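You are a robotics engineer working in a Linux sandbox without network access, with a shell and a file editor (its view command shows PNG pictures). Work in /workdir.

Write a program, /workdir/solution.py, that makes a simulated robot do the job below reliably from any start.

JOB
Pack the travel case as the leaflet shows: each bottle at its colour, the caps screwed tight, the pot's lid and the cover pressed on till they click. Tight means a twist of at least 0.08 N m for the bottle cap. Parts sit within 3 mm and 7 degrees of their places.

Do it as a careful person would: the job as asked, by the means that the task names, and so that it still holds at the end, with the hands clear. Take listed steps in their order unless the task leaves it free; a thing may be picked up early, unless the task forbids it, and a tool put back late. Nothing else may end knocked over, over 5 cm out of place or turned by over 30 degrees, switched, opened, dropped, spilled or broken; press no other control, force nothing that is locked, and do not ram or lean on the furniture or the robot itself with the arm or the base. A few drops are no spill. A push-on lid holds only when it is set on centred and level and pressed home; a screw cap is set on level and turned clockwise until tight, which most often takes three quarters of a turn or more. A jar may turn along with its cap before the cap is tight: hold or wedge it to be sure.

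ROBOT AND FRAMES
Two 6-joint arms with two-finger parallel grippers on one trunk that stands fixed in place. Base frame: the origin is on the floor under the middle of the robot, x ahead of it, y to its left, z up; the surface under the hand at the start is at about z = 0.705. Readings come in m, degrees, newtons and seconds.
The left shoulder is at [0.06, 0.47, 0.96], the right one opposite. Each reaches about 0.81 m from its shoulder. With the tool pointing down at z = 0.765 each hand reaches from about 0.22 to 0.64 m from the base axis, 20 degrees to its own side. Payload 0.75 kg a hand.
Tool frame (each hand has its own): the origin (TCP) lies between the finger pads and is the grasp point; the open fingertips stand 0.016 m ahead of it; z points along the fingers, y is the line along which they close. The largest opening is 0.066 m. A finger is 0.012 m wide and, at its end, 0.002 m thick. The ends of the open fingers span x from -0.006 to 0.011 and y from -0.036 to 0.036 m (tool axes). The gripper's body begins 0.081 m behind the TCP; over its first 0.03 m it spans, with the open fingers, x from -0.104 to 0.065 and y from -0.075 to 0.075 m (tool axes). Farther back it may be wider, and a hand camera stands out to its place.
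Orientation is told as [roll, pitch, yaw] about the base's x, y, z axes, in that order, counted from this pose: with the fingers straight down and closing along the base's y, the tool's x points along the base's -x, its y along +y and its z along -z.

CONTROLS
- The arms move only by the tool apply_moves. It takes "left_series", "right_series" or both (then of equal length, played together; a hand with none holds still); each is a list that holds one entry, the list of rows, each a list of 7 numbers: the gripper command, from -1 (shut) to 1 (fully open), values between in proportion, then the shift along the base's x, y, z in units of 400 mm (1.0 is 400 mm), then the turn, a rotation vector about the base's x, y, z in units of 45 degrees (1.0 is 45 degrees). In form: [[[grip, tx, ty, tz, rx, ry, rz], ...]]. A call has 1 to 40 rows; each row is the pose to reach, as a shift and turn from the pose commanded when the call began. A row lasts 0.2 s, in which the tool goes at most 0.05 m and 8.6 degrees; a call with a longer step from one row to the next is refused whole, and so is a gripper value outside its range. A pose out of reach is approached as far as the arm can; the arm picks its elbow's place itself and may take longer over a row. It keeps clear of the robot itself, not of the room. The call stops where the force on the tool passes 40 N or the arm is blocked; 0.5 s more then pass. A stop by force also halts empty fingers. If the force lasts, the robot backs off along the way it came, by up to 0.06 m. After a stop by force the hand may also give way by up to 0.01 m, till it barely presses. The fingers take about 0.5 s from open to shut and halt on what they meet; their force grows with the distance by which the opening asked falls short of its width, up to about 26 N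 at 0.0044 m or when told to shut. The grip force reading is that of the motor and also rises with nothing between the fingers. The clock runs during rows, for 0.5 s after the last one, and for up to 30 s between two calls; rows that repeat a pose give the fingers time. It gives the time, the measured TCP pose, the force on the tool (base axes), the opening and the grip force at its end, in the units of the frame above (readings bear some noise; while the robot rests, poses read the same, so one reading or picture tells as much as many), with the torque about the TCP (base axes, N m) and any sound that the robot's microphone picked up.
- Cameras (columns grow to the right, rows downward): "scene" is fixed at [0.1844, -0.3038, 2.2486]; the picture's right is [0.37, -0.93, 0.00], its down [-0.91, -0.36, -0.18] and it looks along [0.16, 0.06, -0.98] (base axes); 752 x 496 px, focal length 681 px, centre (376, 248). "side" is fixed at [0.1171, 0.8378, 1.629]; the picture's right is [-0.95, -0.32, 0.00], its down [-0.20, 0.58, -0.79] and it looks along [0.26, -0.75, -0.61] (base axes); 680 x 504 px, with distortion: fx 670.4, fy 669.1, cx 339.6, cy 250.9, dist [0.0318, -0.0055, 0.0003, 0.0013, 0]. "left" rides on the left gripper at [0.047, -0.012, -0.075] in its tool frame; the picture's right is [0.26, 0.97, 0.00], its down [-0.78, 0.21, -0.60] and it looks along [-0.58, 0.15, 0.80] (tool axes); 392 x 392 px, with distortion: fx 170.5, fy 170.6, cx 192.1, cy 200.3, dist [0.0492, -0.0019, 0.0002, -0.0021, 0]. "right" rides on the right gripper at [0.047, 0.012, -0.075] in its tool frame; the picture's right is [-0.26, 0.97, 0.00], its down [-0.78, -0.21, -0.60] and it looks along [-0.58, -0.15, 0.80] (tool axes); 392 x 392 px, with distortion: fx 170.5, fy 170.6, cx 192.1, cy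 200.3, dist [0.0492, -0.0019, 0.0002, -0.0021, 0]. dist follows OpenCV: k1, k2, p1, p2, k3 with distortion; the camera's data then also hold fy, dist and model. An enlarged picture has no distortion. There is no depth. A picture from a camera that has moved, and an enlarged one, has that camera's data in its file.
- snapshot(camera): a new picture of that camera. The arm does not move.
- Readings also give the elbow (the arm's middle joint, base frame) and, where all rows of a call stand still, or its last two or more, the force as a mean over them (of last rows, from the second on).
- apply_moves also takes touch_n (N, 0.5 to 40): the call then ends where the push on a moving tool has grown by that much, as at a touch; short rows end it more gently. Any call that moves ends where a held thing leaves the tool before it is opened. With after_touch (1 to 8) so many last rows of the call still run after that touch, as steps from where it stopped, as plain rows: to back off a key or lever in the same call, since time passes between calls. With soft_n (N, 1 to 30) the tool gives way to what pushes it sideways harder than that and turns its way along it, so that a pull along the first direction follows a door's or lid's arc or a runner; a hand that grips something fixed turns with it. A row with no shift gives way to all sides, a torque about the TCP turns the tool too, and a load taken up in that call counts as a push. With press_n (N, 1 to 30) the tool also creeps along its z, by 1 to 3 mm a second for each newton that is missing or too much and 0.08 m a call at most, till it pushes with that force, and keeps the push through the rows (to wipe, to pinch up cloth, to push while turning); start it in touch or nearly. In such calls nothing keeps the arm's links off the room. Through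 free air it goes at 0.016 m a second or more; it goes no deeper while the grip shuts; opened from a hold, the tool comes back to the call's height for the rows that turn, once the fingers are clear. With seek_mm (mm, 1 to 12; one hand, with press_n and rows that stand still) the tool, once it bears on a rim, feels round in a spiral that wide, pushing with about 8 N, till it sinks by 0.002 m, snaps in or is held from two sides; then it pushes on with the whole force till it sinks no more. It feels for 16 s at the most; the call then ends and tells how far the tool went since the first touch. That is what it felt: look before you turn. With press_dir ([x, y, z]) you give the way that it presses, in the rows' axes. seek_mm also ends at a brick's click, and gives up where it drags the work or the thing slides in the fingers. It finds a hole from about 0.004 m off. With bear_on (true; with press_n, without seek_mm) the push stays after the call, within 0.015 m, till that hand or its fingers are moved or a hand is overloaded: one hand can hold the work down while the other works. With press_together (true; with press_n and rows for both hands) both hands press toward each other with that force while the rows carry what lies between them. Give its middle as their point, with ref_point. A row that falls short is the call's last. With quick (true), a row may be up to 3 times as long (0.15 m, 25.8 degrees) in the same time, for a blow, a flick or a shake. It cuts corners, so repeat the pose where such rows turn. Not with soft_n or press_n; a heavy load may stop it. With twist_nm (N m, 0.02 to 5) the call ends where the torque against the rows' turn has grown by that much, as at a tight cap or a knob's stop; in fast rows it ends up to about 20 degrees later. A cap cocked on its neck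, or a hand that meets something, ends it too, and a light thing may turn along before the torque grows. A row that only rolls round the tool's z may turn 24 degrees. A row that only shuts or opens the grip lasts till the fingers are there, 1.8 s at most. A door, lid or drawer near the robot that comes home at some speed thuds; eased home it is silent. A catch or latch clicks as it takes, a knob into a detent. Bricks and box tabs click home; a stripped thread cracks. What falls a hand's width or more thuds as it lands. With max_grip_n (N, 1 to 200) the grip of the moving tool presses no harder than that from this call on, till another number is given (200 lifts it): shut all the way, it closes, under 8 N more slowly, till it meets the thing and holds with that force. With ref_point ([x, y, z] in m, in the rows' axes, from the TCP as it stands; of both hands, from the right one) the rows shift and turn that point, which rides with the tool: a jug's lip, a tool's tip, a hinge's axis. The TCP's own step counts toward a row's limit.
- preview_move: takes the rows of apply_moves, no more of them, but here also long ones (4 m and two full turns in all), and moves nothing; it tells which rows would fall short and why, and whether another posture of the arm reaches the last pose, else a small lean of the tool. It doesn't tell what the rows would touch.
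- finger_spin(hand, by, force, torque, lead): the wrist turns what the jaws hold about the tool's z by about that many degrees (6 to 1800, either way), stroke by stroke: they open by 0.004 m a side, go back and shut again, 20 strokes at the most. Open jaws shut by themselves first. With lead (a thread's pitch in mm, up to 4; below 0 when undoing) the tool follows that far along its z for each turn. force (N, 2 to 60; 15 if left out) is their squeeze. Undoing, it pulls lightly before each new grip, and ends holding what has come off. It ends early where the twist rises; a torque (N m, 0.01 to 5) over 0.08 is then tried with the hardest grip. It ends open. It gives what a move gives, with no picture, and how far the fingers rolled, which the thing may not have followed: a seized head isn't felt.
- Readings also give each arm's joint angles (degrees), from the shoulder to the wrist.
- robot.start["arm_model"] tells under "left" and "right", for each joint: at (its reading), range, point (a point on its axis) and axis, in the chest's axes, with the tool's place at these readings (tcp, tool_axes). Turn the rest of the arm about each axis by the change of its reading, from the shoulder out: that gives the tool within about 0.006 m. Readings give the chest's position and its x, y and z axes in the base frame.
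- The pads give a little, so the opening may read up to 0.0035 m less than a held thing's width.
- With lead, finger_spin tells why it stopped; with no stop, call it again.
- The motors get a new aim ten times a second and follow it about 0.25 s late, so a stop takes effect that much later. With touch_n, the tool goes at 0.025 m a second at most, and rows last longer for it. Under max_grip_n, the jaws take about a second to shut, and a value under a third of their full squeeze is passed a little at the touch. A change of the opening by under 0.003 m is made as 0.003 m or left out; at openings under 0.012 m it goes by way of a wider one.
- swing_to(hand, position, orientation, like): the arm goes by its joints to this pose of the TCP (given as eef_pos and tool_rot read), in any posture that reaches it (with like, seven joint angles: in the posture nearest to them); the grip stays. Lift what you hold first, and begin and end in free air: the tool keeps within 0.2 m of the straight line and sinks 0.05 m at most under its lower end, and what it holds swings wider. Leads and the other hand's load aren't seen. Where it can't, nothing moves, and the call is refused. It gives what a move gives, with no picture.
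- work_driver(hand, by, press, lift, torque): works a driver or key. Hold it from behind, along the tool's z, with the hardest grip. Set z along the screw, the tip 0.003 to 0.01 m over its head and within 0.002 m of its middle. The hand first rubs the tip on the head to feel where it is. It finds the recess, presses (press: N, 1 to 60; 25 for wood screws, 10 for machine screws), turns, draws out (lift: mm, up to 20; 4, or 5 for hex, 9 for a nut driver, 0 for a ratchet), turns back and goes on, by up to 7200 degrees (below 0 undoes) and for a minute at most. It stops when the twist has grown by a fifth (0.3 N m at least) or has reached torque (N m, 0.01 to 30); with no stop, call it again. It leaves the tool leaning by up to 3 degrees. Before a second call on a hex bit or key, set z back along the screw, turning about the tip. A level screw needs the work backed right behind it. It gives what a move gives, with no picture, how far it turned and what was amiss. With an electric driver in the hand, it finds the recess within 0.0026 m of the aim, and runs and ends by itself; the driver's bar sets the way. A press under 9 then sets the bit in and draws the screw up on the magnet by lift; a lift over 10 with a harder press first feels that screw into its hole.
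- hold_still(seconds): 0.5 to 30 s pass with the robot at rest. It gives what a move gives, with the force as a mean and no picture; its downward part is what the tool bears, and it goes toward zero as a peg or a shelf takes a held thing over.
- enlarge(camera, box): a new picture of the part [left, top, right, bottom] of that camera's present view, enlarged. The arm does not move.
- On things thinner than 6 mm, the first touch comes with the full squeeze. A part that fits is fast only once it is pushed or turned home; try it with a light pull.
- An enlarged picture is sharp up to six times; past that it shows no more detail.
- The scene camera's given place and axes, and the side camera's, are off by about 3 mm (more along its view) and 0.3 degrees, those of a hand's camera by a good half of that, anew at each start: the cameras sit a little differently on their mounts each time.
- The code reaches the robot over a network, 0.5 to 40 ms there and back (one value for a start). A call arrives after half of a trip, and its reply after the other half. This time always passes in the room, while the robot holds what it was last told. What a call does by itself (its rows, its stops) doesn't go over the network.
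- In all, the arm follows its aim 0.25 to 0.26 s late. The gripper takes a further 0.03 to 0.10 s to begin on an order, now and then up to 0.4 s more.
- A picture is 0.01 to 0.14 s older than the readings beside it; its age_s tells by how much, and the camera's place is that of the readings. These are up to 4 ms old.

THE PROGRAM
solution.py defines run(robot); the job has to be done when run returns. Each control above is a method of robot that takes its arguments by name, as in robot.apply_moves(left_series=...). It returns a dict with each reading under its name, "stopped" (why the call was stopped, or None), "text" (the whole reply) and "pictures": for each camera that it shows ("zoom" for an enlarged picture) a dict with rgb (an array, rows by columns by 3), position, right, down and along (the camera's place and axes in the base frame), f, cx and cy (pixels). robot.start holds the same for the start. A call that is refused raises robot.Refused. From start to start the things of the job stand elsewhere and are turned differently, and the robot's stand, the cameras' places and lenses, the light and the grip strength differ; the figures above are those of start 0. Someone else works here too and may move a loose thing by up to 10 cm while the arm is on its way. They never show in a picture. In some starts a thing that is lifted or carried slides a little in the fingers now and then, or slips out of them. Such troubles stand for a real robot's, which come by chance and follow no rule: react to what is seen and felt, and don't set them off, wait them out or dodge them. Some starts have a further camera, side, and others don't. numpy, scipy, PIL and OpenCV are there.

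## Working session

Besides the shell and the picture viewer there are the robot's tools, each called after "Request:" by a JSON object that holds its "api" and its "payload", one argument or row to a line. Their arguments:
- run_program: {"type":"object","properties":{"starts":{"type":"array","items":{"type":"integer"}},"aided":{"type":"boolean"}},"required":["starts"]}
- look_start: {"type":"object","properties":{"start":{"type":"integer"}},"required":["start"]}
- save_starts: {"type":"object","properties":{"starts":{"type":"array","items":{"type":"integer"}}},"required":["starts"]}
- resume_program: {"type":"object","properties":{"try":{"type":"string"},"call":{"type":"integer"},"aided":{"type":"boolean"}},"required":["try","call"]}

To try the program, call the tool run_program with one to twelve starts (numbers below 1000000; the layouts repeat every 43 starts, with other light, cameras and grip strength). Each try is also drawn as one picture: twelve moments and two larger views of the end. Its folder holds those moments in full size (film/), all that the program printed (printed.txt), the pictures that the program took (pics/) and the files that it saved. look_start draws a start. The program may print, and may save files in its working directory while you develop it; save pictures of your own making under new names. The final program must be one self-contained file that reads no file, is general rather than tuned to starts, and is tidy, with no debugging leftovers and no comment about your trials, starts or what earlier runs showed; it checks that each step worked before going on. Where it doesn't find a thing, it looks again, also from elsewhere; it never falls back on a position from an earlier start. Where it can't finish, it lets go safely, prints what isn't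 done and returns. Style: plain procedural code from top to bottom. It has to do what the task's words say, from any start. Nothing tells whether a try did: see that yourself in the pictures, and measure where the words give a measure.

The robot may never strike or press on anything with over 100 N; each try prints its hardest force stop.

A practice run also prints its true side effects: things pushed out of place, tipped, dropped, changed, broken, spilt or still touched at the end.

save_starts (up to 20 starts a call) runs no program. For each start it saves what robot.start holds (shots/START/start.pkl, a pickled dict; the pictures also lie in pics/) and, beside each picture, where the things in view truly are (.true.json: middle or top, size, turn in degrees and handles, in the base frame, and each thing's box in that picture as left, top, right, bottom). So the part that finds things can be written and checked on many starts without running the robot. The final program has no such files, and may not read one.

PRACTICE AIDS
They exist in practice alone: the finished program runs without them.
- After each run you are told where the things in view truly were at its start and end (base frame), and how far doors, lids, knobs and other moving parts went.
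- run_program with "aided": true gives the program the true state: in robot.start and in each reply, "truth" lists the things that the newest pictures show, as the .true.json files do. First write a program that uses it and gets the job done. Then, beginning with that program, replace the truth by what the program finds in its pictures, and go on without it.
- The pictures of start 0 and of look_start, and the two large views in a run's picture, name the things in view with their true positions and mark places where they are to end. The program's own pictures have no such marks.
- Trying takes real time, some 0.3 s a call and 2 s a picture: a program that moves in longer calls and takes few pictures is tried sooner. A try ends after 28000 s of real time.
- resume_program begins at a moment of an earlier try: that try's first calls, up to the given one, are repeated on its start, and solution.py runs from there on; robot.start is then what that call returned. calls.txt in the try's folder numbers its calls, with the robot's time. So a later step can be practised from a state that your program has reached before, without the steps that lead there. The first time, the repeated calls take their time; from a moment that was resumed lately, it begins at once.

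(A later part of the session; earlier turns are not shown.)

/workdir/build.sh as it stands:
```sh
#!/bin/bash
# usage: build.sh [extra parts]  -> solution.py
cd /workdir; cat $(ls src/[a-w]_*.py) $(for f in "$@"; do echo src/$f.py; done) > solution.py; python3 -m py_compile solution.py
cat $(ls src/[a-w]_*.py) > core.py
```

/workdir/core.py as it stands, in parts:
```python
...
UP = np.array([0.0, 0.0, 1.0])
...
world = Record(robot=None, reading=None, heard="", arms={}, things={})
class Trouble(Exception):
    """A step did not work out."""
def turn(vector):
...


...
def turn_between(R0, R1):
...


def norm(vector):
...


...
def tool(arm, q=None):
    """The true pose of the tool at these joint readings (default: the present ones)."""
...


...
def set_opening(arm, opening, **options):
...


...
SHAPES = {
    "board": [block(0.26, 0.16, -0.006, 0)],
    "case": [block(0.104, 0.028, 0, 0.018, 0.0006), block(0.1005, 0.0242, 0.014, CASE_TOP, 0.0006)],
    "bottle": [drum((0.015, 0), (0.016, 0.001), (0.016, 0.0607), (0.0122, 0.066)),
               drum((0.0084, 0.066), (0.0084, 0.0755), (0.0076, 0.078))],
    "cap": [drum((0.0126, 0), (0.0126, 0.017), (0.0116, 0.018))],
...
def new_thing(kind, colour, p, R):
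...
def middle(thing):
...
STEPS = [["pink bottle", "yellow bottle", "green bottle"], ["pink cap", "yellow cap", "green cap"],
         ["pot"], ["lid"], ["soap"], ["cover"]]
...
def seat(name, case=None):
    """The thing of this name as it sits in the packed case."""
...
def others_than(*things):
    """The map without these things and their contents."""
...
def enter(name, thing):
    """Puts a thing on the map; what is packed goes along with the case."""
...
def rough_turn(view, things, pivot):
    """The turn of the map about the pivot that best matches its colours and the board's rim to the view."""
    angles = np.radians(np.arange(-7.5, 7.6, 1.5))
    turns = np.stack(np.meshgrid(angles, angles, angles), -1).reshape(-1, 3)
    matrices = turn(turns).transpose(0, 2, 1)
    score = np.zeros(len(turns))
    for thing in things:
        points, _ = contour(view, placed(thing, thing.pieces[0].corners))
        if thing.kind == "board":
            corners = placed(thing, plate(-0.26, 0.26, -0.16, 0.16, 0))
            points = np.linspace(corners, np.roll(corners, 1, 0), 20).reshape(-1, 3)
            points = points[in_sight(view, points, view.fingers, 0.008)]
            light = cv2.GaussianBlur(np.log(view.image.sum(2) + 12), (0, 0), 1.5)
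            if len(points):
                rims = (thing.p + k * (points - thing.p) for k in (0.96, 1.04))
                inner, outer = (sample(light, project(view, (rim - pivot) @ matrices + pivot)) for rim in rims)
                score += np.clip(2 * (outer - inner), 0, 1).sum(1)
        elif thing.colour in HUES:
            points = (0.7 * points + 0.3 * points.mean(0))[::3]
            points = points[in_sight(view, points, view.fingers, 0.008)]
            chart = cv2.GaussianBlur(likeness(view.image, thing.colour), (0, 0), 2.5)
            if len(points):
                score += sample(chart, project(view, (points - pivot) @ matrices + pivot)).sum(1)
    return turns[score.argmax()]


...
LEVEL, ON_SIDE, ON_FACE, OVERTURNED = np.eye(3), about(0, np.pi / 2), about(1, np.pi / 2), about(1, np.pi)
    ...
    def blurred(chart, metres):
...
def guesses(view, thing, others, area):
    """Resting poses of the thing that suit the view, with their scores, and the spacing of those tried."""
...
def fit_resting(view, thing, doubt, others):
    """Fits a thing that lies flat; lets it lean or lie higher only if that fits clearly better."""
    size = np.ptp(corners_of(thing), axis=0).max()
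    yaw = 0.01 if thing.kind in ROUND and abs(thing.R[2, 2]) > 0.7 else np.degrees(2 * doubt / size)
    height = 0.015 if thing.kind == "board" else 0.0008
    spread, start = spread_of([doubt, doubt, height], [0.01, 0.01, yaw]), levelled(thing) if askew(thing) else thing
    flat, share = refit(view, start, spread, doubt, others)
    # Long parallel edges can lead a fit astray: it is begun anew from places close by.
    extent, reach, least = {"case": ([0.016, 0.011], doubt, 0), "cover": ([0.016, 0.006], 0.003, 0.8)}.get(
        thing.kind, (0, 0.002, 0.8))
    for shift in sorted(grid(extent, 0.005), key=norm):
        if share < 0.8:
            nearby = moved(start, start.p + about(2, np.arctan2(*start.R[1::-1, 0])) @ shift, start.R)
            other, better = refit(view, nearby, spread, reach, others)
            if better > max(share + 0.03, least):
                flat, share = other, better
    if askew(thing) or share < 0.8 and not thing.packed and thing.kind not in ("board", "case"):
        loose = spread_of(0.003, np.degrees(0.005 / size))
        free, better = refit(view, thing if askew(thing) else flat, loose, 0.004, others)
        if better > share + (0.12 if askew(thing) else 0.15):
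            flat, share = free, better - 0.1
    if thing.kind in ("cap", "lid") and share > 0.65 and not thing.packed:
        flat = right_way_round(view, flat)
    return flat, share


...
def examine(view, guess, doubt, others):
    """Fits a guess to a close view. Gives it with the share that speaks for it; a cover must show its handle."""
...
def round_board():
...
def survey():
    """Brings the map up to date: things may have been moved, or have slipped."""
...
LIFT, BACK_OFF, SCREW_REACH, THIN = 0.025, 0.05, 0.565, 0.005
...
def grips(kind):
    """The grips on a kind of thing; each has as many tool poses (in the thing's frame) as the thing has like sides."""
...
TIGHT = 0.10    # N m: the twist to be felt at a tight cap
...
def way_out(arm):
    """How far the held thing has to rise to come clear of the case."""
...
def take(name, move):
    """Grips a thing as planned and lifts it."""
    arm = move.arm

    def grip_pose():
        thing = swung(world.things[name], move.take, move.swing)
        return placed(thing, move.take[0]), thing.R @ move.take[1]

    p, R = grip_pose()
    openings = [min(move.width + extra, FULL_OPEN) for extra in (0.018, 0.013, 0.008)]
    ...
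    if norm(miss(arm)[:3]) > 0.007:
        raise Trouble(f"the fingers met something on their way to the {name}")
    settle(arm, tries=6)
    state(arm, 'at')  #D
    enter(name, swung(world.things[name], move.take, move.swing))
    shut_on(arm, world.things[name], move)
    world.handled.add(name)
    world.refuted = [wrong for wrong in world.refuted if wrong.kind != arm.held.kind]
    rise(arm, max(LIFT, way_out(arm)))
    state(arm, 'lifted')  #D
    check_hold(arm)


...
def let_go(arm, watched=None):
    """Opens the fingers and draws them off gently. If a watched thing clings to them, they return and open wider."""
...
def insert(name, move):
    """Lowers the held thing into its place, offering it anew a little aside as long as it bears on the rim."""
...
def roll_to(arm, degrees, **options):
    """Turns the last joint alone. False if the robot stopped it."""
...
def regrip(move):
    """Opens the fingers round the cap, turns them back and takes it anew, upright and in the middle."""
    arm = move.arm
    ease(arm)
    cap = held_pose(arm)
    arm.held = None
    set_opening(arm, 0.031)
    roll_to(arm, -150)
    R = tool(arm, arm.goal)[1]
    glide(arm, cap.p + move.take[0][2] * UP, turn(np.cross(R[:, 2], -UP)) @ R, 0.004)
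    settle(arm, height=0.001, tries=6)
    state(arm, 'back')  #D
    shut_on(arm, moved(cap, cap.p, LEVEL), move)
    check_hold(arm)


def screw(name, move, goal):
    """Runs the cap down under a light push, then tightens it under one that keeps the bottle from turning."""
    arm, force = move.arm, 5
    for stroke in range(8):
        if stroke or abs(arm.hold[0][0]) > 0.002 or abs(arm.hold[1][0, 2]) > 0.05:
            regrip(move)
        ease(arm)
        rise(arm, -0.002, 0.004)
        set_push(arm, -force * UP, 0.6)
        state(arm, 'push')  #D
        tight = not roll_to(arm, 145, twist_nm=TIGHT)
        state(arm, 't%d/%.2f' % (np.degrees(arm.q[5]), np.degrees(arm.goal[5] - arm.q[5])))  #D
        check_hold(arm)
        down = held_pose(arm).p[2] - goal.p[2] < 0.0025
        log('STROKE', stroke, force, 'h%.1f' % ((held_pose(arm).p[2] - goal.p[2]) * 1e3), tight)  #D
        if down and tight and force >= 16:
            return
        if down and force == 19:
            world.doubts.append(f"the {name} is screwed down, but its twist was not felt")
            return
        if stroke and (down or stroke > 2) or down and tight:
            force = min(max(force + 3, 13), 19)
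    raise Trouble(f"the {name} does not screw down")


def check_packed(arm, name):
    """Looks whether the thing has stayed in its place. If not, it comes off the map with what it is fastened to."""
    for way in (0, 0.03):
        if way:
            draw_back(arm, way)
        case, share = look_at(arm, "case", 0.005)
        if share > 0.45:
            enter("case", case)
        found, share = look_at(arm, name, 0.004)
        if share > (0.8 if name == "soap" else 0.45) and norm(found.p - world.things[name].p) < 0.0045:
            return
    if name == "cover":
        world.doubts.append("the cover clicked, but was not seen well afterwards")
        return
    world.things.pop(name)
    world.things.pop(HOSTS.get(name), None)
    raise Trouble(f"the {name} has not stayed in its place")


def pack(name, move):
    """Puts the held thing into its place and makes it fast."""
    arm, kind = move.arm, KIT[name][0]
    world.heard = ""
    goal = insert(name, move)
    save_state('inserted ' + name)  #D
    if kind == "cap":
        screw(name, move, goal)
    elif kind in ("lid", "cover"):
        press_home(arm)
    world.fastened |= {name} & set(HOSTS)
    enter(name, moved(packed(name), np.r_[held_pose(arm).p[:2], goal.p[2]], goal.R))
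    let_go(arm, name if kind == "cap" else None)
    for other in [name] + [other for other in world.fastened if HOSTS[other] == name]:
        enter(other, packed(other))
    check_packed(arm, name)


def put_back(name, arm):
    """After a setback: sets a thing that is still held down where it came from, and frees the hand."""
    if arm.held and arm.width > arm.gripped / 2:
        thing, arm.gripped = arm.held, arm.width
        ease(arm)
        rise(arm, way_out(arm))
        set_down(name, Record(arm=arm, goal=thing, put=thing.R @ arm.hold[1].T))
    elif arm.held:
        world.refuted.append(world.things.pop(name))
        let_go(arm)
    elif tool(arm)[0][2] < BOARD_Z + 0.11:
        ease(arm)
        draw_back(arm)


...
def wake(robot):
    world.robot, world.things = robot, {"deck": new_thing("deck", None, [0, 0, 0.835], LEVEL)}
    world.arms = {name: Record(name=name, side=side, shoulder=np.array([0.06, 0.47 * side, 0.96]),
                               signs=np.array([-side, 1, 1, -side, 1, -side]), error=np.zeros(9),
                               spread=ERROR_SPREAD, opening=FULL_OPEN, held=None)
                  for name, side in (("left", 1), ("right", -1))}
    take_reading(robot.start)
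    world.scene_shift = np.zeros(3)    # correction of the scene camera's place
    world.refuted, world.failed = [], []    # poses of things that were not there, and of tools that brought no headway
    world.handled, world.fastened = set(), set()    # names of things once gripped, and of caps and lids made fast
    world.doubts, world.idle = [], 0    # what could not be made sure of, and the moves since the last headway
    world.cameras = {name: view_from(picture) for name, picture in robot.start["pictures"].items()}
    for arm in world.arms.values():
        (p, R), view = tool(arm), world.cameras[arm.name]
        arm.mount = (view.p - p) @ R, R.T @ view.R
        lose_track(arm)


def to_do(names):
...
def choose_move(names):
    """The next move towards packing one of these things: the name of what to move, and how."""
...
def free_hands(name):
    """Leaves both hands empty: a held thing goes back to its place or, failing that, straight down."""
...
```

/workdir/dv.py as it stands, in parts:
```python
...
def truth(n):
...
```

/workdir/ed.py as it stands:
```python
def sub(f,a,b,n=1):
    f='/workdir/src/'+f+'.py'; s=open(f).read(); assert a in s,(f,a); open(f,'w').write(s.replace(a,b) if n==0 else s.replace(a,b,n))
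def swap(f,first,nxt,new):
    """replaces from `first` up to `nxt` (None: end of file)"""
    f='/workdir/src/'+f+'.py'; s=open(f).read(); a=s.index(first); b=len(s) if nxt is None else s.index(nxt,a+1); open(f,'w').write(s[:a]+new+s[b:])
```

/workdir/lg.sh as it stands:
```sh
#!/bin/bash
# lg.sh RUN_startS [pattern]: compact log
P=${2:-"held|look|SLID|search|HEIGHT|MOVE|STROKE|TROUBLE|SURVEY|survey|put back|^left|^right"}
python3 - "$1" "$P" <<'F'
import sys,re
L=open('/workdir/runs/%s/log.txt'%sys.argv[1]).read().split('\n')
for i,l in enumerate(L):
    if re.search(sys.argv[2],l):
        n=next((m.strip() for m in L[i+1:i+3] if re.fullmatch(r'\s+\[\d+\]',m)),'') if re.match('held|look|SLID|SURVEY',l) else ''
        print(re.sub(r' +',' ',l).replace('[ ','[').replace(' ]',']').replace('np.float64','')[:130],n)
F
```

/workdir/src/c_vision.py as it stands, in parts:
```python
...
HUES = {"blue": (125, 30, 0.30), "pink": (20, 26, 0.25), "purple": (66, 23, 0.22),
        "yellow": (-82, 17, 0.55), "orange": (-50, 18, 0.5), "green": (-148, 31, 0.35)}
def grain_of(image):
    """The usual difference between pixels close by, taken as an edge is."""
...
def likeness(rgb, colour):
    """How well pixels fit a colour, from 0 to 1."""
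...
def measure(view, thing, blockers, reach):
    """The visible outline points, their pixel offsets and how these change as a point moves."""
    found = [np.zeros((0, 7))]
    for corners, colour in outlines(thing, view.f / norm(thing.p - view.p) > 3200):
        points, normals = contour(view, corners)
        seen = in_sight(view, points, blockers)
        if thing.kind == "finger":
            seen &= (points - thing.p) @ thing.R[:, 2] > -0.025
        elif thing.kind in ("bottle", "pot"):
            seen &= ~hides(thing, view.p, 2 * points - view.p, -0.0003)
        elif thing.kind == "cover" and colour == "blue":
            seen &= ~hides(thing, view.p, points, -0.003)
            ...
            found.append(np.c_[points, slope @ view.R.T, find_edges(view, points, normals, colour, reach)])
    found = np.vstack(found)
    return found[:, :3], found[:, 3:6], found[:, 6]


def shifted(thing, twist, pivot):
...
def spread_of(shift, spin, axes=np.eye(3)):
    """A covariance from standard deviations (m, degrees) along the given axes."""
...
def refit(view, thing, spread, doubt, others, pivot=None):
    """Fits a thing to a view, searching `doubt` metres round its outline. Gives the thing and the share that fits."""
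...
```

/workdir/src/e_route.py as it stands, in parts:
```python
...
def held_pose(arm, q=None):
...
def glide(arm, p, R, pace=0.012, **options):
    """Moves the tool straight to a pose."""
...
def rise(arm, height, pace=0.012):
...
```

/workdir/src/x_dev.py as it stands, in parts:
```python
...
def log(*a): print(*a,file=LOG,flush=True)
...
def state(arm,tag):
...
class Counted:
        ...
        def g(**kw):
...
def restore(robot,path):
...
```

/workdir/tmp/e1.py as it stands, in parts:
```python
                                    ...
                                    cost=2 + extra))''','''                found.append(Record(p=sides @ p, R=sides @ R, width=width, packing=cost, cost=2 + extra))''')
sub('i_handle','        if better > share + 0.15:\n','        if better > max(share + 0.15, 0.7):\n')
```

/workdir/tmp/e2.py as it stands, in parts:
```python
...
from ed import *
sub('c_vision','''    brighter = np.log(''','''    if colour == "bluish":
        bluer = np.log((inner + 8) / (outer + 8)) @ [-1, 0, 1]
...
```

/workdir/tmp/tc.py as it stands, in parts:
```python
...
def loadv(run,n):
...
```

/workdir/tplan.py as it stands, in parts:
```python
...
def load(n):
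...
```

View /workdir/tmp/a.png

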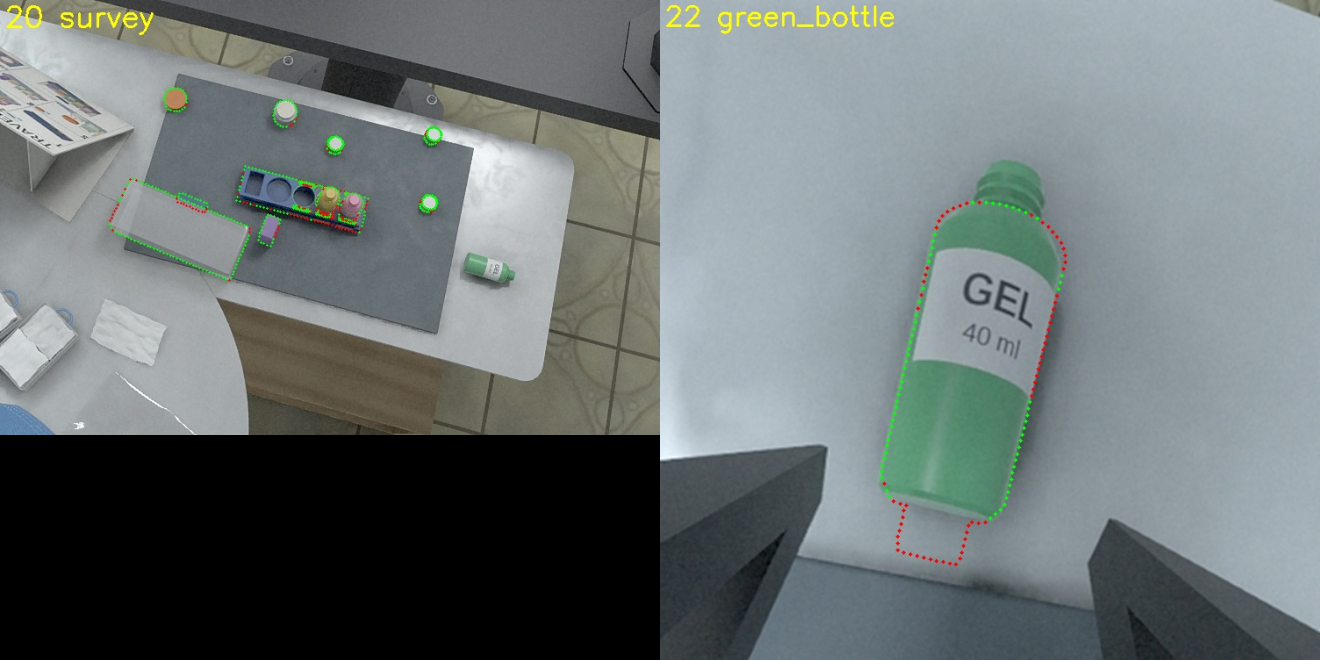

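```bash
cd /workdir && cat tmp/tcs.py | head -40; for s in 42 86 90 91 121 126; do echo "== $s"; ./lg.sh 037_start$s '.' | grep -v '^ *\[[0-9]*\] *$' | grep -B7 -A1 TROUBLE | cut -c1-150; done
```

```text
"""rank of the true cover among the guesses, in the first survey of each run"""
import sys; sys.path.insert(0,'/workdir/tmp')
from tc import *
import re
runs=sorted(glob.glob('runs/03[345]_start*')+glob.glob('runs/026_start*'))
part=int(sys.argv[1])
if len(sys.argv)>2: runs=[r for r in runs if r[5:] in sys.argv[2:]]
for r in runs[part::2] if part<2 else runs:
    n=int(r.split('start')[1])%43
    vs=sorted(glob.glob(r+'/v*survey.pkl')); sts=sorted(glob.glob(r+'/state_*.pkl'),key=lambda s:int(s.split('_')[-1][:-4]))
    if not vs or not sts: continue
    v=pickle.load(open(vs[0],'rb'))[0]; v.image=v.image.astype(np.float32); v.grain=grain_of(v.image)
    vars(world).update(pickle.load(open(sts[0],'rb'))); world.refuted=[]; world.idle=0
    for t in world.things.values(): t.pieces=SHAPES[t.kind]
    T=[t for t in truth(n) if 'cover' in t['name']][0]; c=np.array(T['centre'])
    cov=new_thing('cover','clear',round_board()[0],LEVEL); ot=others_than(world.things.get('cover')); t0=time.time()
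    found,gap=guesses(v,cov,ot,round_board()); dt=time.time()-t0
    fits=[(s,f,f.share) for s,g in found[:8] for f in [examine(v,g,1.5*gap,ot)]]
    ok=[norm((middle(f)-c)[:2])<0.014 and abs(middle(f)[2]-c[2])<0.008 for s,f,sh in fits]
    good=[(i,round(float(s),2),round(float(sh),2)) for i,((s,f,sh),o) in enumerate(zip(fits,ok)) if o]; bad=[(s,sh) for (s,f,sh),o in zip(fits,ok) if not o]
    print(r[5:],'%.0fs'%dt,'true',good[:2],'false score %.2f share %.2f'%tuple(np.max(bad,0)) if bad else '',flush=True)
== 42
look case [-0.5 -1. 0.1] [-0. -0. -0.2] 0.75 [27]
look green bottle [-0.6 -0.1 -1.1] [0. 0. -0.] 0.73 [28]
SURVEY [] [29]
STATE round 268 
PLAN cap 9.9 [('r', 0, 49, -33), ('r', 0, 43, -6)] 158 0.0 
MOVE pink cap right False 0.025 t328 
look pink cap [1.3 -2.9 -4.2] [-11.3 0.1 -0.] 1.00 [30]
TROUBLE out of reach of the right arm 
SURVEY [] [31]
== 86
look case [-0.7 -1.8 -0.3] [-0. 0. -0.2] 0.86 [44]
look pink cap [0.2 -0.6 -0.1] [0. 0. 0.] 0.99 [45]
SURVEY [] [46]
STATE round 402 
PLAN cap 11.0 [('r', 0, 51, -28), ('r', 0, 46, -10)] 522 0.0 
MOVE yellow cap right False 0.025 t496 
look yellow cap [1.4 -0.9 -4.8] [4.6 -11.1 0.] 1.00 [47]
TROUBLE the yellow cap lies otherwise than planned 
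SURVEY [] [48]
--
look case [-0.4 -0. -0.1] [-0. -0. 0.] 0.88 [110]
look soap [-0.4 0.5 -0.7] [-0. 0. 0.1] 0.99 [111]
SURVEY [] [112]
STATE round 790 
PLAN cover 24.7 [('r', 37, 44, 7), ('l', 13, 44, 4), ('r', 5, 46, -14)] 34 0.0 
MOVE cover right False 0.002 t1025 
look cover [-0.7 -2. -0.] [0. -0. 0.1] 1.00 [113]
TROUBLE the fingers met something on their way to the cover 
 survey cover 0.66 [4. 1.6 -0.4] 
== 90
SURVEY [] [32]
STATE round 297 
PLAN cap 5.4 [('r', 0, 41, -6)] 26 0.0 
MOVE pink cap right True 0.025 t354 
look pink cap [3. -11. 0.9] [0.6 0.4 -0.1] 0.90 [33]
 at t367 z23.5 [-0.3 0. 0.9] [-0. -0.1 -0.1] Fz3 Mz0.06 w43.6  
 shut t369 z24.2 [0.1 -2. 0.3] [-0.2 0. -0.2] Fz3 Mz-0.02 w0.0  
TROUBLE the cap is not in the fingers as it should be 
 open t371 z24.1 [-0.1 -2.4 0.] [-0.2 0.1 -0.2] Fz4 Mz-0.04 w9.9  
== 91
look pink cap [-0.7 -1.2 -0.] [-0. 0. 0.] 0.10 [26]
 guess cap 0.84 0.13 [308.5 256.6 719.9] 1.0 
 guess cap 0.77 0.11 [315. 258.7 720.1] 1.0 
 guess cap 0.77 0.10 [315.2 256.6 720.1] 1.0 
 guess cap 0.74 0.04 [313.3 250.7 723.6] 0.0 
 guess cap 0.73 0.05 [313.8 258.9 723.6] 0.0 
searched pink cap None 
TROUBLE the pink cap is not where it was 
SURVEY ['pink cap'] [27]
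== 121
SURVEY [] [29]
STATE round 286 
PLAN cap 9.7 [('l', 0, 35, 1), ('r', 0, 41, -3)] 328 0.0 
MOVE pink cap left False 0.025 t353 
look pink cap [2.9 -5.3 0.2] [-0. -0. 0.] 1.00 [30]
 at t372 z23.9 [-0.5 0.7 -0.2] [0.1 0. 0.3] Fz2 Mz-0.05 w43.3  
 shut t374 z23.8 [-0.6 0.4 -0.] [0.1 -0.1 -0.1] Fz2 Mz-0.09 w0.0  
TROUBLE the cap is not in the fingers as it should be 
 open t376 z23.5 [-1. 0. 0.2] [0. -0. -0.] Fz3 Mz0.02 w10.0  
--
MOVE cover right False 0.002 t1159 
look cover [2.2 1.9 1.2] [0. 0. -0.1] 0.92 [120]
 at t1180 z29.0 [-0.4 -0.1 0.5] [0.1 -0.1 0.1] Fz2 Mz0.04 w20.2  
 shut t1181 z28.5 [0.2 0.6 1.] [0.2 -0.2 0.1] Fz4 Mz-0.06 w2.2  
 lifted t1183 z50.5 [0.4 0.5 4.] [0.1 -0.3 0.4] Fz-9 Mz0.02 w2.2  
held cover [-1.4 -0.2 -2.1] [-1.3 0. -1.6] 0.70 [121]
HALT 30 [11.8 57.1 66.3 27.9 93.3 34.9] [29.9 30.5 111.3 121.3 17.8 41.9] ['stopped in row 6 (right hand): the held thing left the 
TROUBLE the right arm was stopped on its way 
 open t1187 z118.6 [-0.9 0. -0.4] [0. 0.4 -0.1] Fz0 Mz0.02 w10.0  
--
PLAN cover 4.0 [('r', 3, 31, 0)] 2 0.0 
MOVE cover right True 0.014 t1296 
look cover [1.6 -0.8 0.8] [-0. -0. -0.5] 0.90 [131]
 at t1306 z102.1 [-0. -0.3 0.2] [-0.1 -0.1 0.] Fz2 Mz0.02 w32.1  
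 shut t1308 z101.8 [0.2 -0.5 0.5] [0. -0. -0.] Fz6 Mz-0.01 w13.3  
HALT 4 [32. 25.2 94.8 -0.3 55.9 12.7] [31.9 27.5 95.6 -0.3 55.5 12.6] ['stopped in row 4 (right hand): the held thing left the too 
 lifted t1310 z127.2 [0. 0. 0.] [0. 0. 0.] Fz-1 Mz-0.05 w0.0 {'stopped': 'stopped in row 4 (right hand): the held thing left the t 
TROUBLE the cover is not in the fingers as it should be 
 open t1312 z127.4 [-0.2 -0.1 -0.2] [-0. 0. 0.] Fz-0 Mz0.01 w10.0  
== 126
HEIGHT soap [0. 0. 0.] 0.0 -0.8 [-0.3 0.8] 
STATE inserted soap 752 
 open t1066 z65.6 [-0.4 -1. -2.7] [-0.2 0.4 -0.1] Fz-0 Mz0.00 w43.9  
look case [0.3 0.4 -0.4] [-0. -0. -0.] 0.75 [111]
look soap [-0.5 -1.7 -0.2] [-0. 0. 0.] 0.71 [112]
look case [-0. -0.4 0.] [-0. -0. -0.1] 0.68 [113]
look soap [0.1 -2. -0.1] [-0. 0. 0.2] 0.72 [114]
TROUBLE the soap has not stayed in its place 
SURVEY ['soap'] [115]
```

```bash
cd /workdir && cat > tmp/tso.py <<'E'
import sys; sys.path.insert(0,'/workdir/tmp')
from tc import *
import re
for r in sorted(glob.glob('runs/03[3457]_start*')):
    L=open(r+'/log.txt').read().split('\n'); on=False
    for i,l in enumerate(L):
        if 'STATE inserted soap' in l: on=True
        if l.startswith('SURVEY'): on=False
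        if on and l.startswith('look soap'):
            n=int(L[i+1].strip()[1:-1]); v,t,ot=loadv(r[5:],n)
            case=[o for o in ot if o.kind=='case'][0]; s=seat('soap',case)
            f,sh=refit(v,t,spread_of(0.003,5),0.004,ot)
            print(r[5:],n,l.split()[-1],'free %.2f'%sh,((f.p-s.p)@s.R*1e3).round(1),(np.degrees(turn_between(s.R,f.R))@s.R).round(1))
E
OMP_NUM_THREADS=1 python3 tmp/tso.py
```

```text
033_start44 118 0.96 free 0.98 [ 1.5 -0.7 -0.8] [-0.7 -0.8 -0.2]
033_start49 145 0.71 free 0.72 [-0.1 -2.   0.5] [-0.3 -1.   0. ]
033_start53 118 1.00 free 0.99 [ 1.9  0.6 -1.1] [ 0.3 -1.5 -0.2]
033_start54 110 1.00 free 1.00 [ 0.1 -0.9 -0.5] [-0.7 -0.4  0.2]
033_start58 124 0.97 free 0.97 [ 1.   0.1 -0. ] [ 0.2 -1.2  0.4]
033_start60 116 0.99 free 0.99 [ 0.3 -0.1 -0.2] [0.2 0.  0.2]
033_start64 126 1.00 free 1.00 [ 0.3 -0.  -0.5] [-0.3 -0.1 -0.3]
033_start66 143 0.14 free 0.25 [-1.5  1.5 -0.4] [ 2.2  1.4 -0.2]
033_start66 145 0.24 free 0.24 [-0.8  1.3 -0.2] [ 0.8 -0.2 -0.6]
033_start71 107 0.93 free 0.94 [-0.2  0.2 -0.7] [ 0.4 -0.1 -0.5]
033_start72 118 0.99 free 1.00 [ 0.1 -0.  -0.5] [-0.2 -0.3 -0.5]
034_start47 118 0.93 free 0.98 [ 1.5  0.2 -0.3] [ 0.4 -1.5  1.2]
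034_start49 114 0.96 free 0.94 [ 0.2  0.1 -0.3] [ 0.4 -0.6 -0.1]
034_start52 121 0.91 free 0.95 [-1.3  0.7 -2.3] [0.3 0.8 0.4]
034_start59 114 0.98 free 0.96 [ 0.4  0.5 -0.8] [ 0.2 -0.3 -0.1]
034_start61 119 0.98 free 1.00 [ 1.3 -1.6 -2.1] [-0.  -0.  -0.2]
034_start62 150 0.88 free 0.94 [ 1.  -0.1 -1.9] [ 0.7 -0.9  1. ]
034_start66 142 0.86 free 1.00 [-0.  -0.5 -1.4] [-0.5  0.   0.1]
034_start67 115 0.77 free 0.96 [ 1.   0.9 -1.2] [ 1.7 -0.4  0.6]
034_start67 117 0.90 free 0.93 [ 1.3  1.1 -1.2] [ 1.8 -0.6  0.6]
034_start68 113 1.00 free 1.00 [-0.8 -0.5  0.3] [-0.8 -0.8 -0.1]
034_start69 152 1.00 free 1.00 [-0.2 -0.  -1. ] [ 0.2 -0.3  0.2]
034_start70 129 0.94 free 0.97 [ 0.8  0.5 -0.9] [ 1.1 -0.6  0.5]
035_start30 126 0.94 free 1.00 [ 0.6 -1.4 -2.5] [-0.  -1.1  0.1]
035_start31 112 0.96 free 0.99 [ 0.6 -0.3 -0.3] [ 0.   0.7 -0.6]
035_start32 108 0.98 free 0.98 [-0.4 -0.2 -0. ] [-0.   0.5  0.7]
035_start33 109 0.98 free 0.95 [-0.4 -0.1 -0.4] [-0.1  0.7 -0.3]
035_start34 108 1.00 free 1.00 [-0.5 -0.1 -1.2] [0.2 0.1 0.1]
035_start35 117 0.97 free 0.98 [ 1.9  0.  -1.7] [ 0.7 -0.8  0.2]
035_start36 138 0.99 free 0.99 [ 0.4 -1.1 -1.4] [-0.1 -0.6  0.2]
035_start37 108 0.67 free 1.00 [ 1.   1.  -3.2] [ 0.6 -0.1  0.5]
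035_start37 110 1.00 free 1.00 [-0.6  0.2 -1.2] [0.4 0.3 0.4]
035_start38 115 0.67 free 1.00 [ 0.6 -0.3 -3.1] [0.3 0.1 0.1]
035_start38 117 0.70 free 1.00 [ 0.3 -0.  -2.8] [0.3 0.3 0.1]
035_start38 125 0.88 free 1.00 [-0.2 -0.3 -0.8] [ 0.1  0.9 -0.6]
035_start39 110 0.99 free 0.99 [-0.1 -0.2 -0.7] [-0.  -0.5 -0.3]
035_start41 122 1.00 free 1.00 [ 0.3  0.2 -0.3] [-0.1 -0.4 -0.7]
037_start116 123 0.97 free 0.96 [ 0.6  0.5 -0.6] [ 0.3 -0.7 -0.1]
037_start121 110 1.00 free 0.99 [-0.2  0.3 -0.9] [ 0.1 -0.1 -0.2]
037_start126 112 0.71 free 0.95 [ 0.3 -1.2 -2.7] [-0.4 -0.8  0.1]
037_start126 114 0.72 free 0.97 [ 1.5 -1.8 -3.7] [-1.4 -1.6  0.5]
037_start126 125 1.00 free 1.00 [ 0.4  0.4 -1. ] [-0.4 -0.2 -0.6]
037_start42 120 0.74 free 0.97 [-0.1 -1.  -1.8] [0.8 0.7 0.4]
037_start42 122 0.96 free 0.97 [-0.4 -0.1 -0.8] [0.9 0.8 0.2]
037_start86 111 0.99 free 1.00 [-0.5 -0.2 -1.1] [ 0.  -0.5 -0.1]
037_start87 129 0.95 free 0.94 [-0.1  0.3 -0.6] [ 0.   0.1 -0.3]
037_start88 112 0.98 free 1.00 [-0.6 -0.  -1. ] [ 0.   1.8 -0.7]
037_start89 117 1.00 free 1.00 [-0.2  0.1 -0.5] [-0.3 -0.1 -0.8]
037_start90 113 0.99 free 0.99 [ 0.2 -0.8 -1.7] [-0.2  0.2  0.1]
037_start91 111 0.99 free 1.00 [ 0.5  0.  -0.7] [-0.5 -0.8 -0.3]
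037_start94 100 1.00 free 1.00 [-0.   0.2 -1.5] [-0.3  0.2 -0.1]
037_start97 136 0.99 free 0.99 [ 0.9 -0.  -0.3] [-0.2  0.  -0.7]
```

```bash
cd /workdir && python3 - <<'E'
from ed import *
# soap height
sub('g_find','''    height = 0.015 if thing.kind == "board" else 0.0008
''','''    height = {"board": 0.015, "soap": 0.002}.get(thing.kind, 0.0008)
''')
sub('i_handle','''        if share > (0.8 if name == "soap" else 0.45) and norm(found.p - world.things[name].p) < 0.0045:
''','''        if share > (0.8 if name == "soap" else 0.45) and norm((found.p - world.things[name].p) * [1, 1, 0.6]) < 0.0045:
''')
# label
sub('c_vision','''    found = np.vstack(found)
    return found[:, :3]''','''    found = np.vstack(found)
    if thing.kind == "bottle":    # where its label lies on the outline, no edge of its colour is to be expected
        found = found[~np.isnan(found[:, 6]) | (abs((found[:, :3] - thing.p) @ thing.R[:, 2] - 0.0415) > 0.0125)]
    return found[:, :3]''')
sub('g_find','''    if thing.colour in HUES:
        return blurred(likeness(view.image, thing.colour), 0.012 if thing.kind == "case" else 0.003)
''','''    if thing.colour in HUES:
        chart = blurred(likeness(view.image, thing.colour), 0.012 if thing.kind == "case" else 0.003)
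        label = int(0.026 * scale) | 1 if thing.kind == "bottle" else 1
        return cv2.dilate(chart, np.ones((label, label)))
''')
# regrip
sub('i_handle','''    cap = held_pose(arm)
    arm.held = None
    set_opening(arm, 0.031)
    roll_to(arm, -150)
    R = tool(arm, arm.goal)[1]
    glide(arm, cap.p + move.take[0][2] * UP, turn(np.cross(R[:, 2], -UP)) @ R, 0.004)
''','''    cap = held_pose(arm)
    p = cap.p + move.take[0][2] * UP
    arm.held, arm.opening = None, 0.031
    if p[2] - tool(arm)[0][2] > 0.003:    # they have slid down, and must not wedge on the bottle's shoulder
        rise(arm, p[2] - tool(arm)[0][2], 0.002)
    set_opening(arm, arm.opening)
    roll_to(arm, -150)
    R = tool(arm, arm.goal)[1]
    glide(arm, p, turn(np.cross(R[:, 2], -UP)) @ R, 0.004)
''')
# threaded caps
sub('i_handle','''        if stroke or abs(arm.hold[0][0]) > 0.002''','''        if name in world.threaded or abs(arm.hold[0][0]) > 0.002''')
sub('i_handle','''        tight = not roll_to(arm, 145, twist_nm=TIGHT)
''','''        tight = not roll_to(arm, 145, twist_nm=TIGHT)
        world.threaded.add(name)
''')
sub('i_handle','''    raise Trouble(f"the {name} does not screw down")''','''    world.threaded.discard(name)
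    raise Trouble(f"the {name} does not screw down")''')
sub('i_handle','''    rise(arm, max(LIFT, way_out(arm)))
    state(arm, 'lifted')  #D
''','''    if name not in world.threaded or norm(arm.held.p - seat(name).p) > 0.012:
        world.threaded.discard(name)
        rise(arm, max(LIFT, way_out(arm)))
    state(arm, 'lifted')  #D
''')
sub('i_handle','"""Grips a thing as planned and lifts it."""','"""Grips a thing as planned and lifts it, unless it is a cap that is already on its thread."""')
sub('i_handle','''    goal = insert(name, move)
''','''    goal = seat(name) if name in world.threaded else insert(name, move)
''')
sub('i_handle','''    if arm.held and arm.width > arm.gripped / 2:
''','''    if arm.held and name in world.threaded:
        enter(name, seat(name))
        let_go(arm, name)
    elif arm.held and arm.width > arm.gripped / 2:
''')
sub('w_main','''    world.handled, world.fastened = set(), set()    # names of things once gripped, and of caps and lids made fast
''','''    world.handled, world.threaded = set(), set()    # names of things once gripped, and of caps once turned
    world.fastened = set()    # names of caps and lids made fast
''')
sub('x_dev',"    for t in world.things.values(): t.pieces=SHAPES[t.kind]\nmain","    for t in world.things.values(): t.pieces=SHAPES[t.kind]\n    vars(world).setdefault('threaded',set())\nmain")
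E
./build.sh x_dev; cat > tmp/tbs.py <<'E'
"""bottle search in the first survey of each run, against the map of that run's truth"""
import sys; sys.path.insert(0,'/workdir/tmp')
from tc import *
runs=sorted(glob.glob('runs/03[3457]_start*'))
part=int(sys.argv[1])
if len(sys.argv)>2: runs=[r for r in runs if r[5:] in sys.argv[2:]]
for r in runs[part::2] if part<2 else runs:
    n=int(r.split('start')[1])%43
    vs=sorted(glob.glob(r+'/v*survey.pkl')); sts=sorted(glob.glob(r+'/state_*.pkl'),key=lambda s:int(s.split('_')[-1][:-4]))
    if not vs or not sts or n==42: continue
    v=pickle.load(open(vs[0],'rb'))[0]; v.image=v.image.astype(np.float32); v.grain=grain_of(v.image)
    vars(world).update(pickle.load(open(sts[0],'rb'))); world.refuted=[]; world.idle=0
    for t in world.things.values(): t.pieces=SHAPES[t.kind]
    out=[]
    for col in ('pink','yellow','green'):
        T=[t for t in truth(n) if col+' travel' in t['name']]
        if not T: continue
        c=np.array(T[0]['centre']); b=new_thing('bottle',col,round_board()[0],LEVEL); ot=others_than(world.things.get(col+' bottle')); t0=time.time()
        found,gap=guesses(v,b,ot,round_board()); dt=time.time()-t0
        fits=[(s,f,f.share) for s,g in found[:8] for f in [examine(v,g,1.5*gap,ot)]]
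        ok=[norm((middle(f)-c)[:2])<0.0075 and abs(middle(f)[2]-c[2])<0.008 for s,f,sh in fits]
        good=[(sh,s) for (s,f,sh),o in zip(fits,ok) if o]; bad=[(sh,s) for (s,f,sh),o in zip(fits,ok) if not o]
        out.append('%s%s %.0fs %.2f/%.2f v %.2f/%.2f'%(col[0],'L' if c[2]<0.74 else 'U',dt,*max(good,default=(0,0)),*max(bad,default=(0,0)))+('  !!' if max(good,default=(0,0))[0]<max(max(bad,default=(0,0))[0]+.05,.55) else ''))
    print(r[5:],' | '.join(out),flush=True)
E
cat tmp/both.sh; tmp/both.sh tmp/tbs.py
```

```text
#!/bin/bash
cd /workdir; export OMP_NUM_THREADS=1; python3 $1 0 > tmp/m1.txt 2>&1 & python3 $1 1 > tmp/m2.txt 2>&1; wait; cat tmp/m1.txt tmp/m2.txt | sort
033_start44 pL 2s 0.90/0.56 v 0.74/0.45 | yU 2s 0.73/0.63 v 0.32/0.18 | gL 1s 0.83/0.57 v 0.60/0.39
033_start45 pU 1s 0.80/0.63 v 0.41/0.32 | yU 1s 0.70/0.63 v 0.49/0.25 | gU 1s 0.63/0.55 v 0.38/0.34
033_start47 pU 1s 0.91/0.61 v 0.47/0.42 | yU 1s 0.94/0.65 v 0.43/0.42 | gU 1s 0.94/0.58 v 0.45/0.27
033_start49 pU 1s 0.90/0.52 v 0.48/0.30 | yU 1s 0.90/0.68 v 0.36/0.36 | gU 1s 0.97/0.64 v 0.39/0.30
033_start53 pL 1s 0.90/0.51 v 0.50/0.40 | yU 1s 0.70/0.53 v 0.32/0.24 | gL 1s 0.70/0.58 v 0.44/0.42
033_start54 pU 0s 0.63/0.58 v 0.40/0.35 | yU 1s 0.80/0.69 v 0.50/0.37 | gU 1s 0.77/0.60 v 0.31/0.34
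033_start58 pU 1s 0.00/0.00 v 0.97/0.68  !! | yU 1s 0.00/0.00 v 0.91/0.63  !! | gU 1s 0.00/0.00 v 1.00/0.66  !!
033_start60 pU 1s 0.83/0.51 v 0.29/0.30 | yU 1s 0.83/0.61 v 0.47/0.33 | gU 1s 0.87/0.27 v 0.34/0.30
033_start64 pU 1s 1.00/0.67 v 0.39/0.33 | yU 1s 0.90/0.60 v 0.25/0.33 | gL 1s 0.88/0.61 v 0.50/0.29
033_start66 pU 1s 0.00/0.00 v 0.93/0.61  !! | yU 1s 0.00/0.00 v 0.83/0.58  !! | gU 1s 0.00/0.00 v 0.83/0.56  !!
033_start71 pL 1s 0.88/0.51 v 0.37/0.28 | yU 1s 0.70/0.43 v 0.31/0.30 | gU 2s 0.87/0.58 v 0.43/0.25
033_start72 pU 1s 0.00/0.00 v 0.93/0.54  !! | yU 1s 0.00/0.00 v 0.73/0.49  !! | gU 1s 0.00/0.00 v 0.83/0.52  !!
034_start45 pU 1s 0.80/0.63 v 0.42/0.32 | yU 1s 0.70/0.62 v 0.42/0.25 | gU 1s 0.63/0.55 v 0.40/0.17
034_start47 pU 1s 0.91/0.61 v 0.45/0.41 | yU 1s 0.94/0.65 v 0.45/0.41 | gU 1s 0.94/0.58 v 0.41/0.27
034_start49 pU 1s 0.90/0.52 v 0.50/0.29 | yU 2s 0.90/0.67 v 0.43/0.37 | gU 1s 0.97/0.31 v 0.41/0.29
034_start52 pU 1s 0.87/0.57 v 0.32/0.34 | yU 1s 0.70/0.59 v 0.25/0.30 | gU 1s 0.87/0.56 v 0.36/0.27
034_start59 pU 1s 0.77/0.52 v 0.45/0.33 | yU 1s 0.80/0.57 v 0.44/0.35 | gU 1s 0.87/0.62 v 0.60/0.43
034_start61 pU 2s 0.80/0.56 v 0.35/0.26 | yU 1s 0.80/0.66 v 0.38/0.23 | gU 1s 0.83/0.58 v 0.42/0.34
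034_start62 pU 1s 0.97/0.58 v 0.37/0.31 | yU 1s 0.90/0.42 v 0.33/0.34 | gU 1s 0.90/0.62 v 0.34/0.34
034_start66 pU 1s 0.00/0.00 v 0.93/0.35  !! | yU 1s 0.00/0.00 v 0.83/0.59  !! | gU 1s 0.00/0.00 v 0.83/0.56  !!
034_start67 pU 0s 0.73/0.60 v 0.30/0.29 | yU 1s 0.70/0.62 v 0.27/0.33 | gU 2s 0.90/0.57 v 0.41/0.20
034_start68 pL 1s 0.89/0.56 v 0.63/0.43 | yU 1s 0.73/0.67 v 0.40/0.25 | gU 1s 0.70/0.59 v 0.31/0.35
034_start69 pL 2s 0.72/0.60 v 0.43/0.42 | yU 2s 0.91/0.55 v 0.70/0.54 | gU 1s 0.91/0.57 v 0.46/0.44
034_start70 pU 1s 0.83/0.56 v 0.35/0.30 | yU 1s 0.77/0.64 v 0.57/0.21 | gL 1s 0.87/0.65 v 0.49/0.44
035_start30 pU 2s 0.97/0.62 v 0.50/0.40 | yU 1s 0.83/0.62 v 0.36/0.26 | gU 1s 0.94/0.60 v 0.43/0.38
035_start31 pU 0s 0.73/0.59 v 0.31/0.27 | yU 1s 0.80/0.64 v 0.41/0.33 | gU 1s 0.80/0.62 v 0.40/0.19
035_start32 pU 1s 0.00/0.00 v 0.73/0.64  !! | yU 1s 0.00/0.00 v 0.63/0.53  !! | gU 1s 0.00/0.00 v 0.77/0.61  !!
035_start33 pU 1s 0.94/0.58 v 0.86/0.56 | yU 2s 0.86/0.60 v 0.71/0.54 | gU 1s 1.00/0.62 v 0.74/0.49
035_start34 pU 1s 0.97/0.66 v 0.34/0.32 | yU 1s 0.85/0.64 v 0.32/0.33 | gU 1s 0.95/0.63 v 0.37/0.34
035_start35 pL 2s 0.76/0.58 v 0.50/0.37 | yU 0s 0.67/0.46 v 0.26/0.31 | gL 1s 0.90/0.62 v 0.55/0.29
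035_start36 pU 0s 0.93/0.59 v 0.31/0.29 | yU 1s 0.83/0.63 v 0.36/0.32 | gU 1s 0.73/0.59 v 0.37/0.33
035_start37 pU 1s 1.00/0.61 v 0.32/0.35 | yU 1s 0.80/0.60 v 0.30/0.22 | gU 2s 0.94/0.58 v 0.31/0.32
035_start38 pU 1s 0.93/0.54 v 0.30/0.32 | yU 1s 0.87/0.62 v 0.28/0.31 | gL 1s 0.84/0.60 v 0.52/0.33
035_start39 pU 0s 0.90/0.62 v 0.41/0.36 | yU 1s 0.73/0.65 v 0.37/0.22 | gU 1s 0.73/0.60 v 0.49/0.33
035_start40 pU 2s 0.88/0.60 v 0.72/0.54 | yU 3s 0.95/0.70 v 0.87/0.65 | gU 1s 0.94/0.59 v 0.84/0.54
035_start41 pL 1s 0.87/0.55 v 0.51/0.40 | yU 1s 0.87/0.67 v 0.51/0.33 | gU 1s 0.88/0.57 v 0.49/0.21
037_start116 pU 1s 1.00/0.66 v 0.46/0.26 | yU 1s 0.90/0.62 v 0.34/0.33 | gU 1s 0.88/0.60 v 0.29/0.22
037_start121 pL 1s 0.90/0.52 v 0.30/0.30 | yU 1s 0.90/0.71 v 0.33/0.37 | gL 2s 0.60/0.49 v 0.86/0.61  !!
037_start126 pU 1s 0.00/0.00 v 0.87/0.58  !! | yU 1s 0.00/0.00 v 0.83/0.64  !! | gU 1s 0.00/0.00 v 0.80/0.54  !!
037_start86 pU 0s 0.67/0.49 v 0.23/0.24 | yU 1s 0.67/0.52 v 0.29/0.26 | gU 1s 0.77/0.51 v 0.34/0.26
037_start87 pL 1s 0.92/0.60 v 0.59/0.46 | yU 1s 0.77/0.62 v 0.33/0.31 | gL 1s 0.82/0.55 v 0.34/0.28
037_start88 pU 1s 0.94/0.66 v 0.40/0.35 | yU 1s 0.90/0.64 v 0.40/0.27 | gU 1s 0.90/0.56 v 0.40/0.30
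037_start89 pU 1s 0.92/0.59 v 0.42/0.36 | yU 1s 0.84/0.58 v 0.50/0.30 | gU 1s 0.90/0.61 v 0.41/0.33
037_start90 pU 1s 0.87/0.59 v 0.60/0.30 | yU 1s 0.90/0.63 v 0.58/0.38 | gU 1s 0.83/0.54 v 0.42/0.37
037_start91 pU 1s 0.93/0.57 v 0.42/0.38 | yU 1s 0.87/0.63 v 0.48/0.41 | gU 1s 0.80/0.59 v 0.41/0.34
037_start94 pU 1s 1.00/0.64 v 0.42/0.44 | yU 1s 0.88/0.64 v 0.42/0.42 | gU 1s 0.88/0.59 v 0.42/0.21
037_start97 pU 1s 0.67/0.61 v 0.39/0.32 | yU 1s 0.80/0.69 v 0.45/0.37 | gU 1s 0.80/0.61 v 0.42/0.20
```

```bash
cd /workdir && grep -n "STATE inserted" runs/037_start97/log.txt; cat > src/x_res.py <<'E'

def run2(robot):
    import glob,re
    n=int(re.findall(r'STATE inserted green cap (\d+)',open('/workdir/runs/037_start97/log.txt').read())[0])
    restore(robot,'037_start97/state_%d.pkl'%n)
    arm=world.arms['right']; name='green cap'; g=grips('cap')[0]
    move=Record(arm=arm,width=0.025,take=(g.p[0],g.R[0]))
    global check_hold
    plain=check_hold; count=[0]
    def check_hold(arm):
        plain(arm); count[0]+=1
        if count[0]==INJECT: raise Trouble('injected')
    try:
        screw(name,move,seat(name))
    except Trouble as t:
        log('TROUBLE',t); free_hands(name)
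        survey(); name,move=choose_move([name]); log('MOVE',name,move.arm.name,move.last); take(name,move); pack(name,move)
    print('done',to_do(sum(STEPS,[])))
INJECT=8
E
./build.sh x_dev x_res; grep -h "STATE inserted green cap" runs/037_start97/log.txt
```

```text
95:STATE inserted pink bottle 125
131:STATE inserted yellow bottle 177
166:STATE inserted green bottle 222
199:STATE inserted pink cap 267
277:STATE inserted yellow cap 399
374:STATE inserted green cap 548
498:STATE inserted green cap 769
570:STATE inserted pot 873
605:STATE inserted lid 917
663:STATE inserted soap 999
760:STATE inserted cover 1146
STATE inserted green cap 548
STATE inserted green cap 769
```

```bash
cd /workdir && sed -n 374,380p runs/037_start97/log.txt | cut -c1-100; cat > src/x_res.py <<'E'

def run2(robot):
    restore(robot,'037_start97/state_548.pkl')
    arm=world.arms['right']; name='green cap'; g=grips('cap')[0]
    move=Record(arm=arm,width=0.025,take=(g.p[0],g.R[0]))
    try:
        screw(name,move,seat(name))
        raise Trouble('injected')
    except Trouble as t:
        log('TROUBLE',t); free_hands(name)
        survey(); name,move=choose_move([name]); log('MOVE',name,move.arm.name,move.last); take(name,move); pack(name,move)
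    print('done',to_do(sum(STEPS,[])))
E
./build.sh x_dev x_res
```

```text
STATE inserted green cap 548
 push      t756 z99.1 [ 0.3 -1.5 -2. ] [-0.3  0.3 -0.2] Fz16 Mz0.03 w24.0 
 t144/0.20 t764 z96.7 [ 1.2 -1.6  0.5] [-0.1 -0.2 -0.3] Fz9 Mz-0.01 w24.0 
held cap [ 0.1  0.  -0.5] [-0.7  0.  -0. ] 0.96
   [74]
STROKE 0 5 h3.8 False
 back      t779 z100.1 [-0.1  0.5  0.2] [ 0.3 -0.1 -0.2] Fz-4 Mz-0.05 w31.0 
```

Request:
{"api": "resume_program", "payload": {
  "try": "037_start97",
  "call": 548
}}

```text
start 97: the program ran to its end; ended at 1017 s after 150 calls; force stops 0; side effects: none; picture: runs/038_start97/film.png
truly, at the start (base frame, m): travel case middle [0.413, -0.035, 0.726], turned -19.0 degrees; pink travel bottle middle [0.543, 0.195, 0.75], turned -90.0 degrees; yellow travel bottle middle [0.546, 0.14, 0.75], turned 154.0 degrees; green travel bottle middle [0.471, 0.217, 0.75], turned 96.0 degrees; travel cream pot middle [0.329, -0.152, 0.729], turned -124.0 degrees; guest soap middle [0.452, 0.104, 0.739], turned 61.0 degrees; bottle cap middle [0.313, 0.073, 0.72], turned -100.0 degrees; bottle cap middle [0.304, 0.156, 0.72], turned -119.0 degrees; bottle cap middle [0.307, 0.219, 0.72], turned 29.0 degrees; pot lid middle [0.362, -0.22, 0.717], turned 179.0 degrees; clear case cover middle [0.62, -0.152, 0.739], turned 98.0 degrees; travel kit board middle [0.459, -0.031, 0.708], turned -90.0 degrees; travel case leaflet middle [0.444, -0.539, 0.838], turned -107.0 degrees
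truly, at the end (base frame, m): travel case middle [0.41, -0.033, 0.726], turned -22.0 degrees; pink travel bottle middle [0.338, -0.003, 0.756], turned -172.0 degrees; yellow travel bottle middle [0.372, -0.018, 0.756], turned -177.0 degrees; green travel bottle middle [0.407, -0.032, 0.756], turned -171.0 degrees; travel cream pot middle [0.329, -0.152, 0.729], turned -124.0 degrees; guest soap middle [0.452, 0.105, 0.739], turned 61.0 degrees; bottle cap middle [0.337, -0.003, 0.792], turned 35.0 degrees; bottle cap middle [0.372, -0.018, 0.792], turned -67.0 degrees; bottle cap middle [0.407, -0.032, 0.792], turned -109.0 degrees; pot lid middle [0.362, -0.22, 0.717], turned 179.0 degrees; clear case cover middle [0.621, -0.152, 0.739], turned 97.0 degrees; travel kit board middle [0.459, -0.03, 0.708], turned -90.0 degrees; cotton wipe middle [0.74, -0.233, 0.707], its own corners [[0.699, -0.283, 0.706], [0.764, -0.29, 0.708], [0.78, -0.183, 0.706], [0.715, -0.176, 0.707]], 100% lying open
done ['pot', 'lid', 'soap', 'cover']
```

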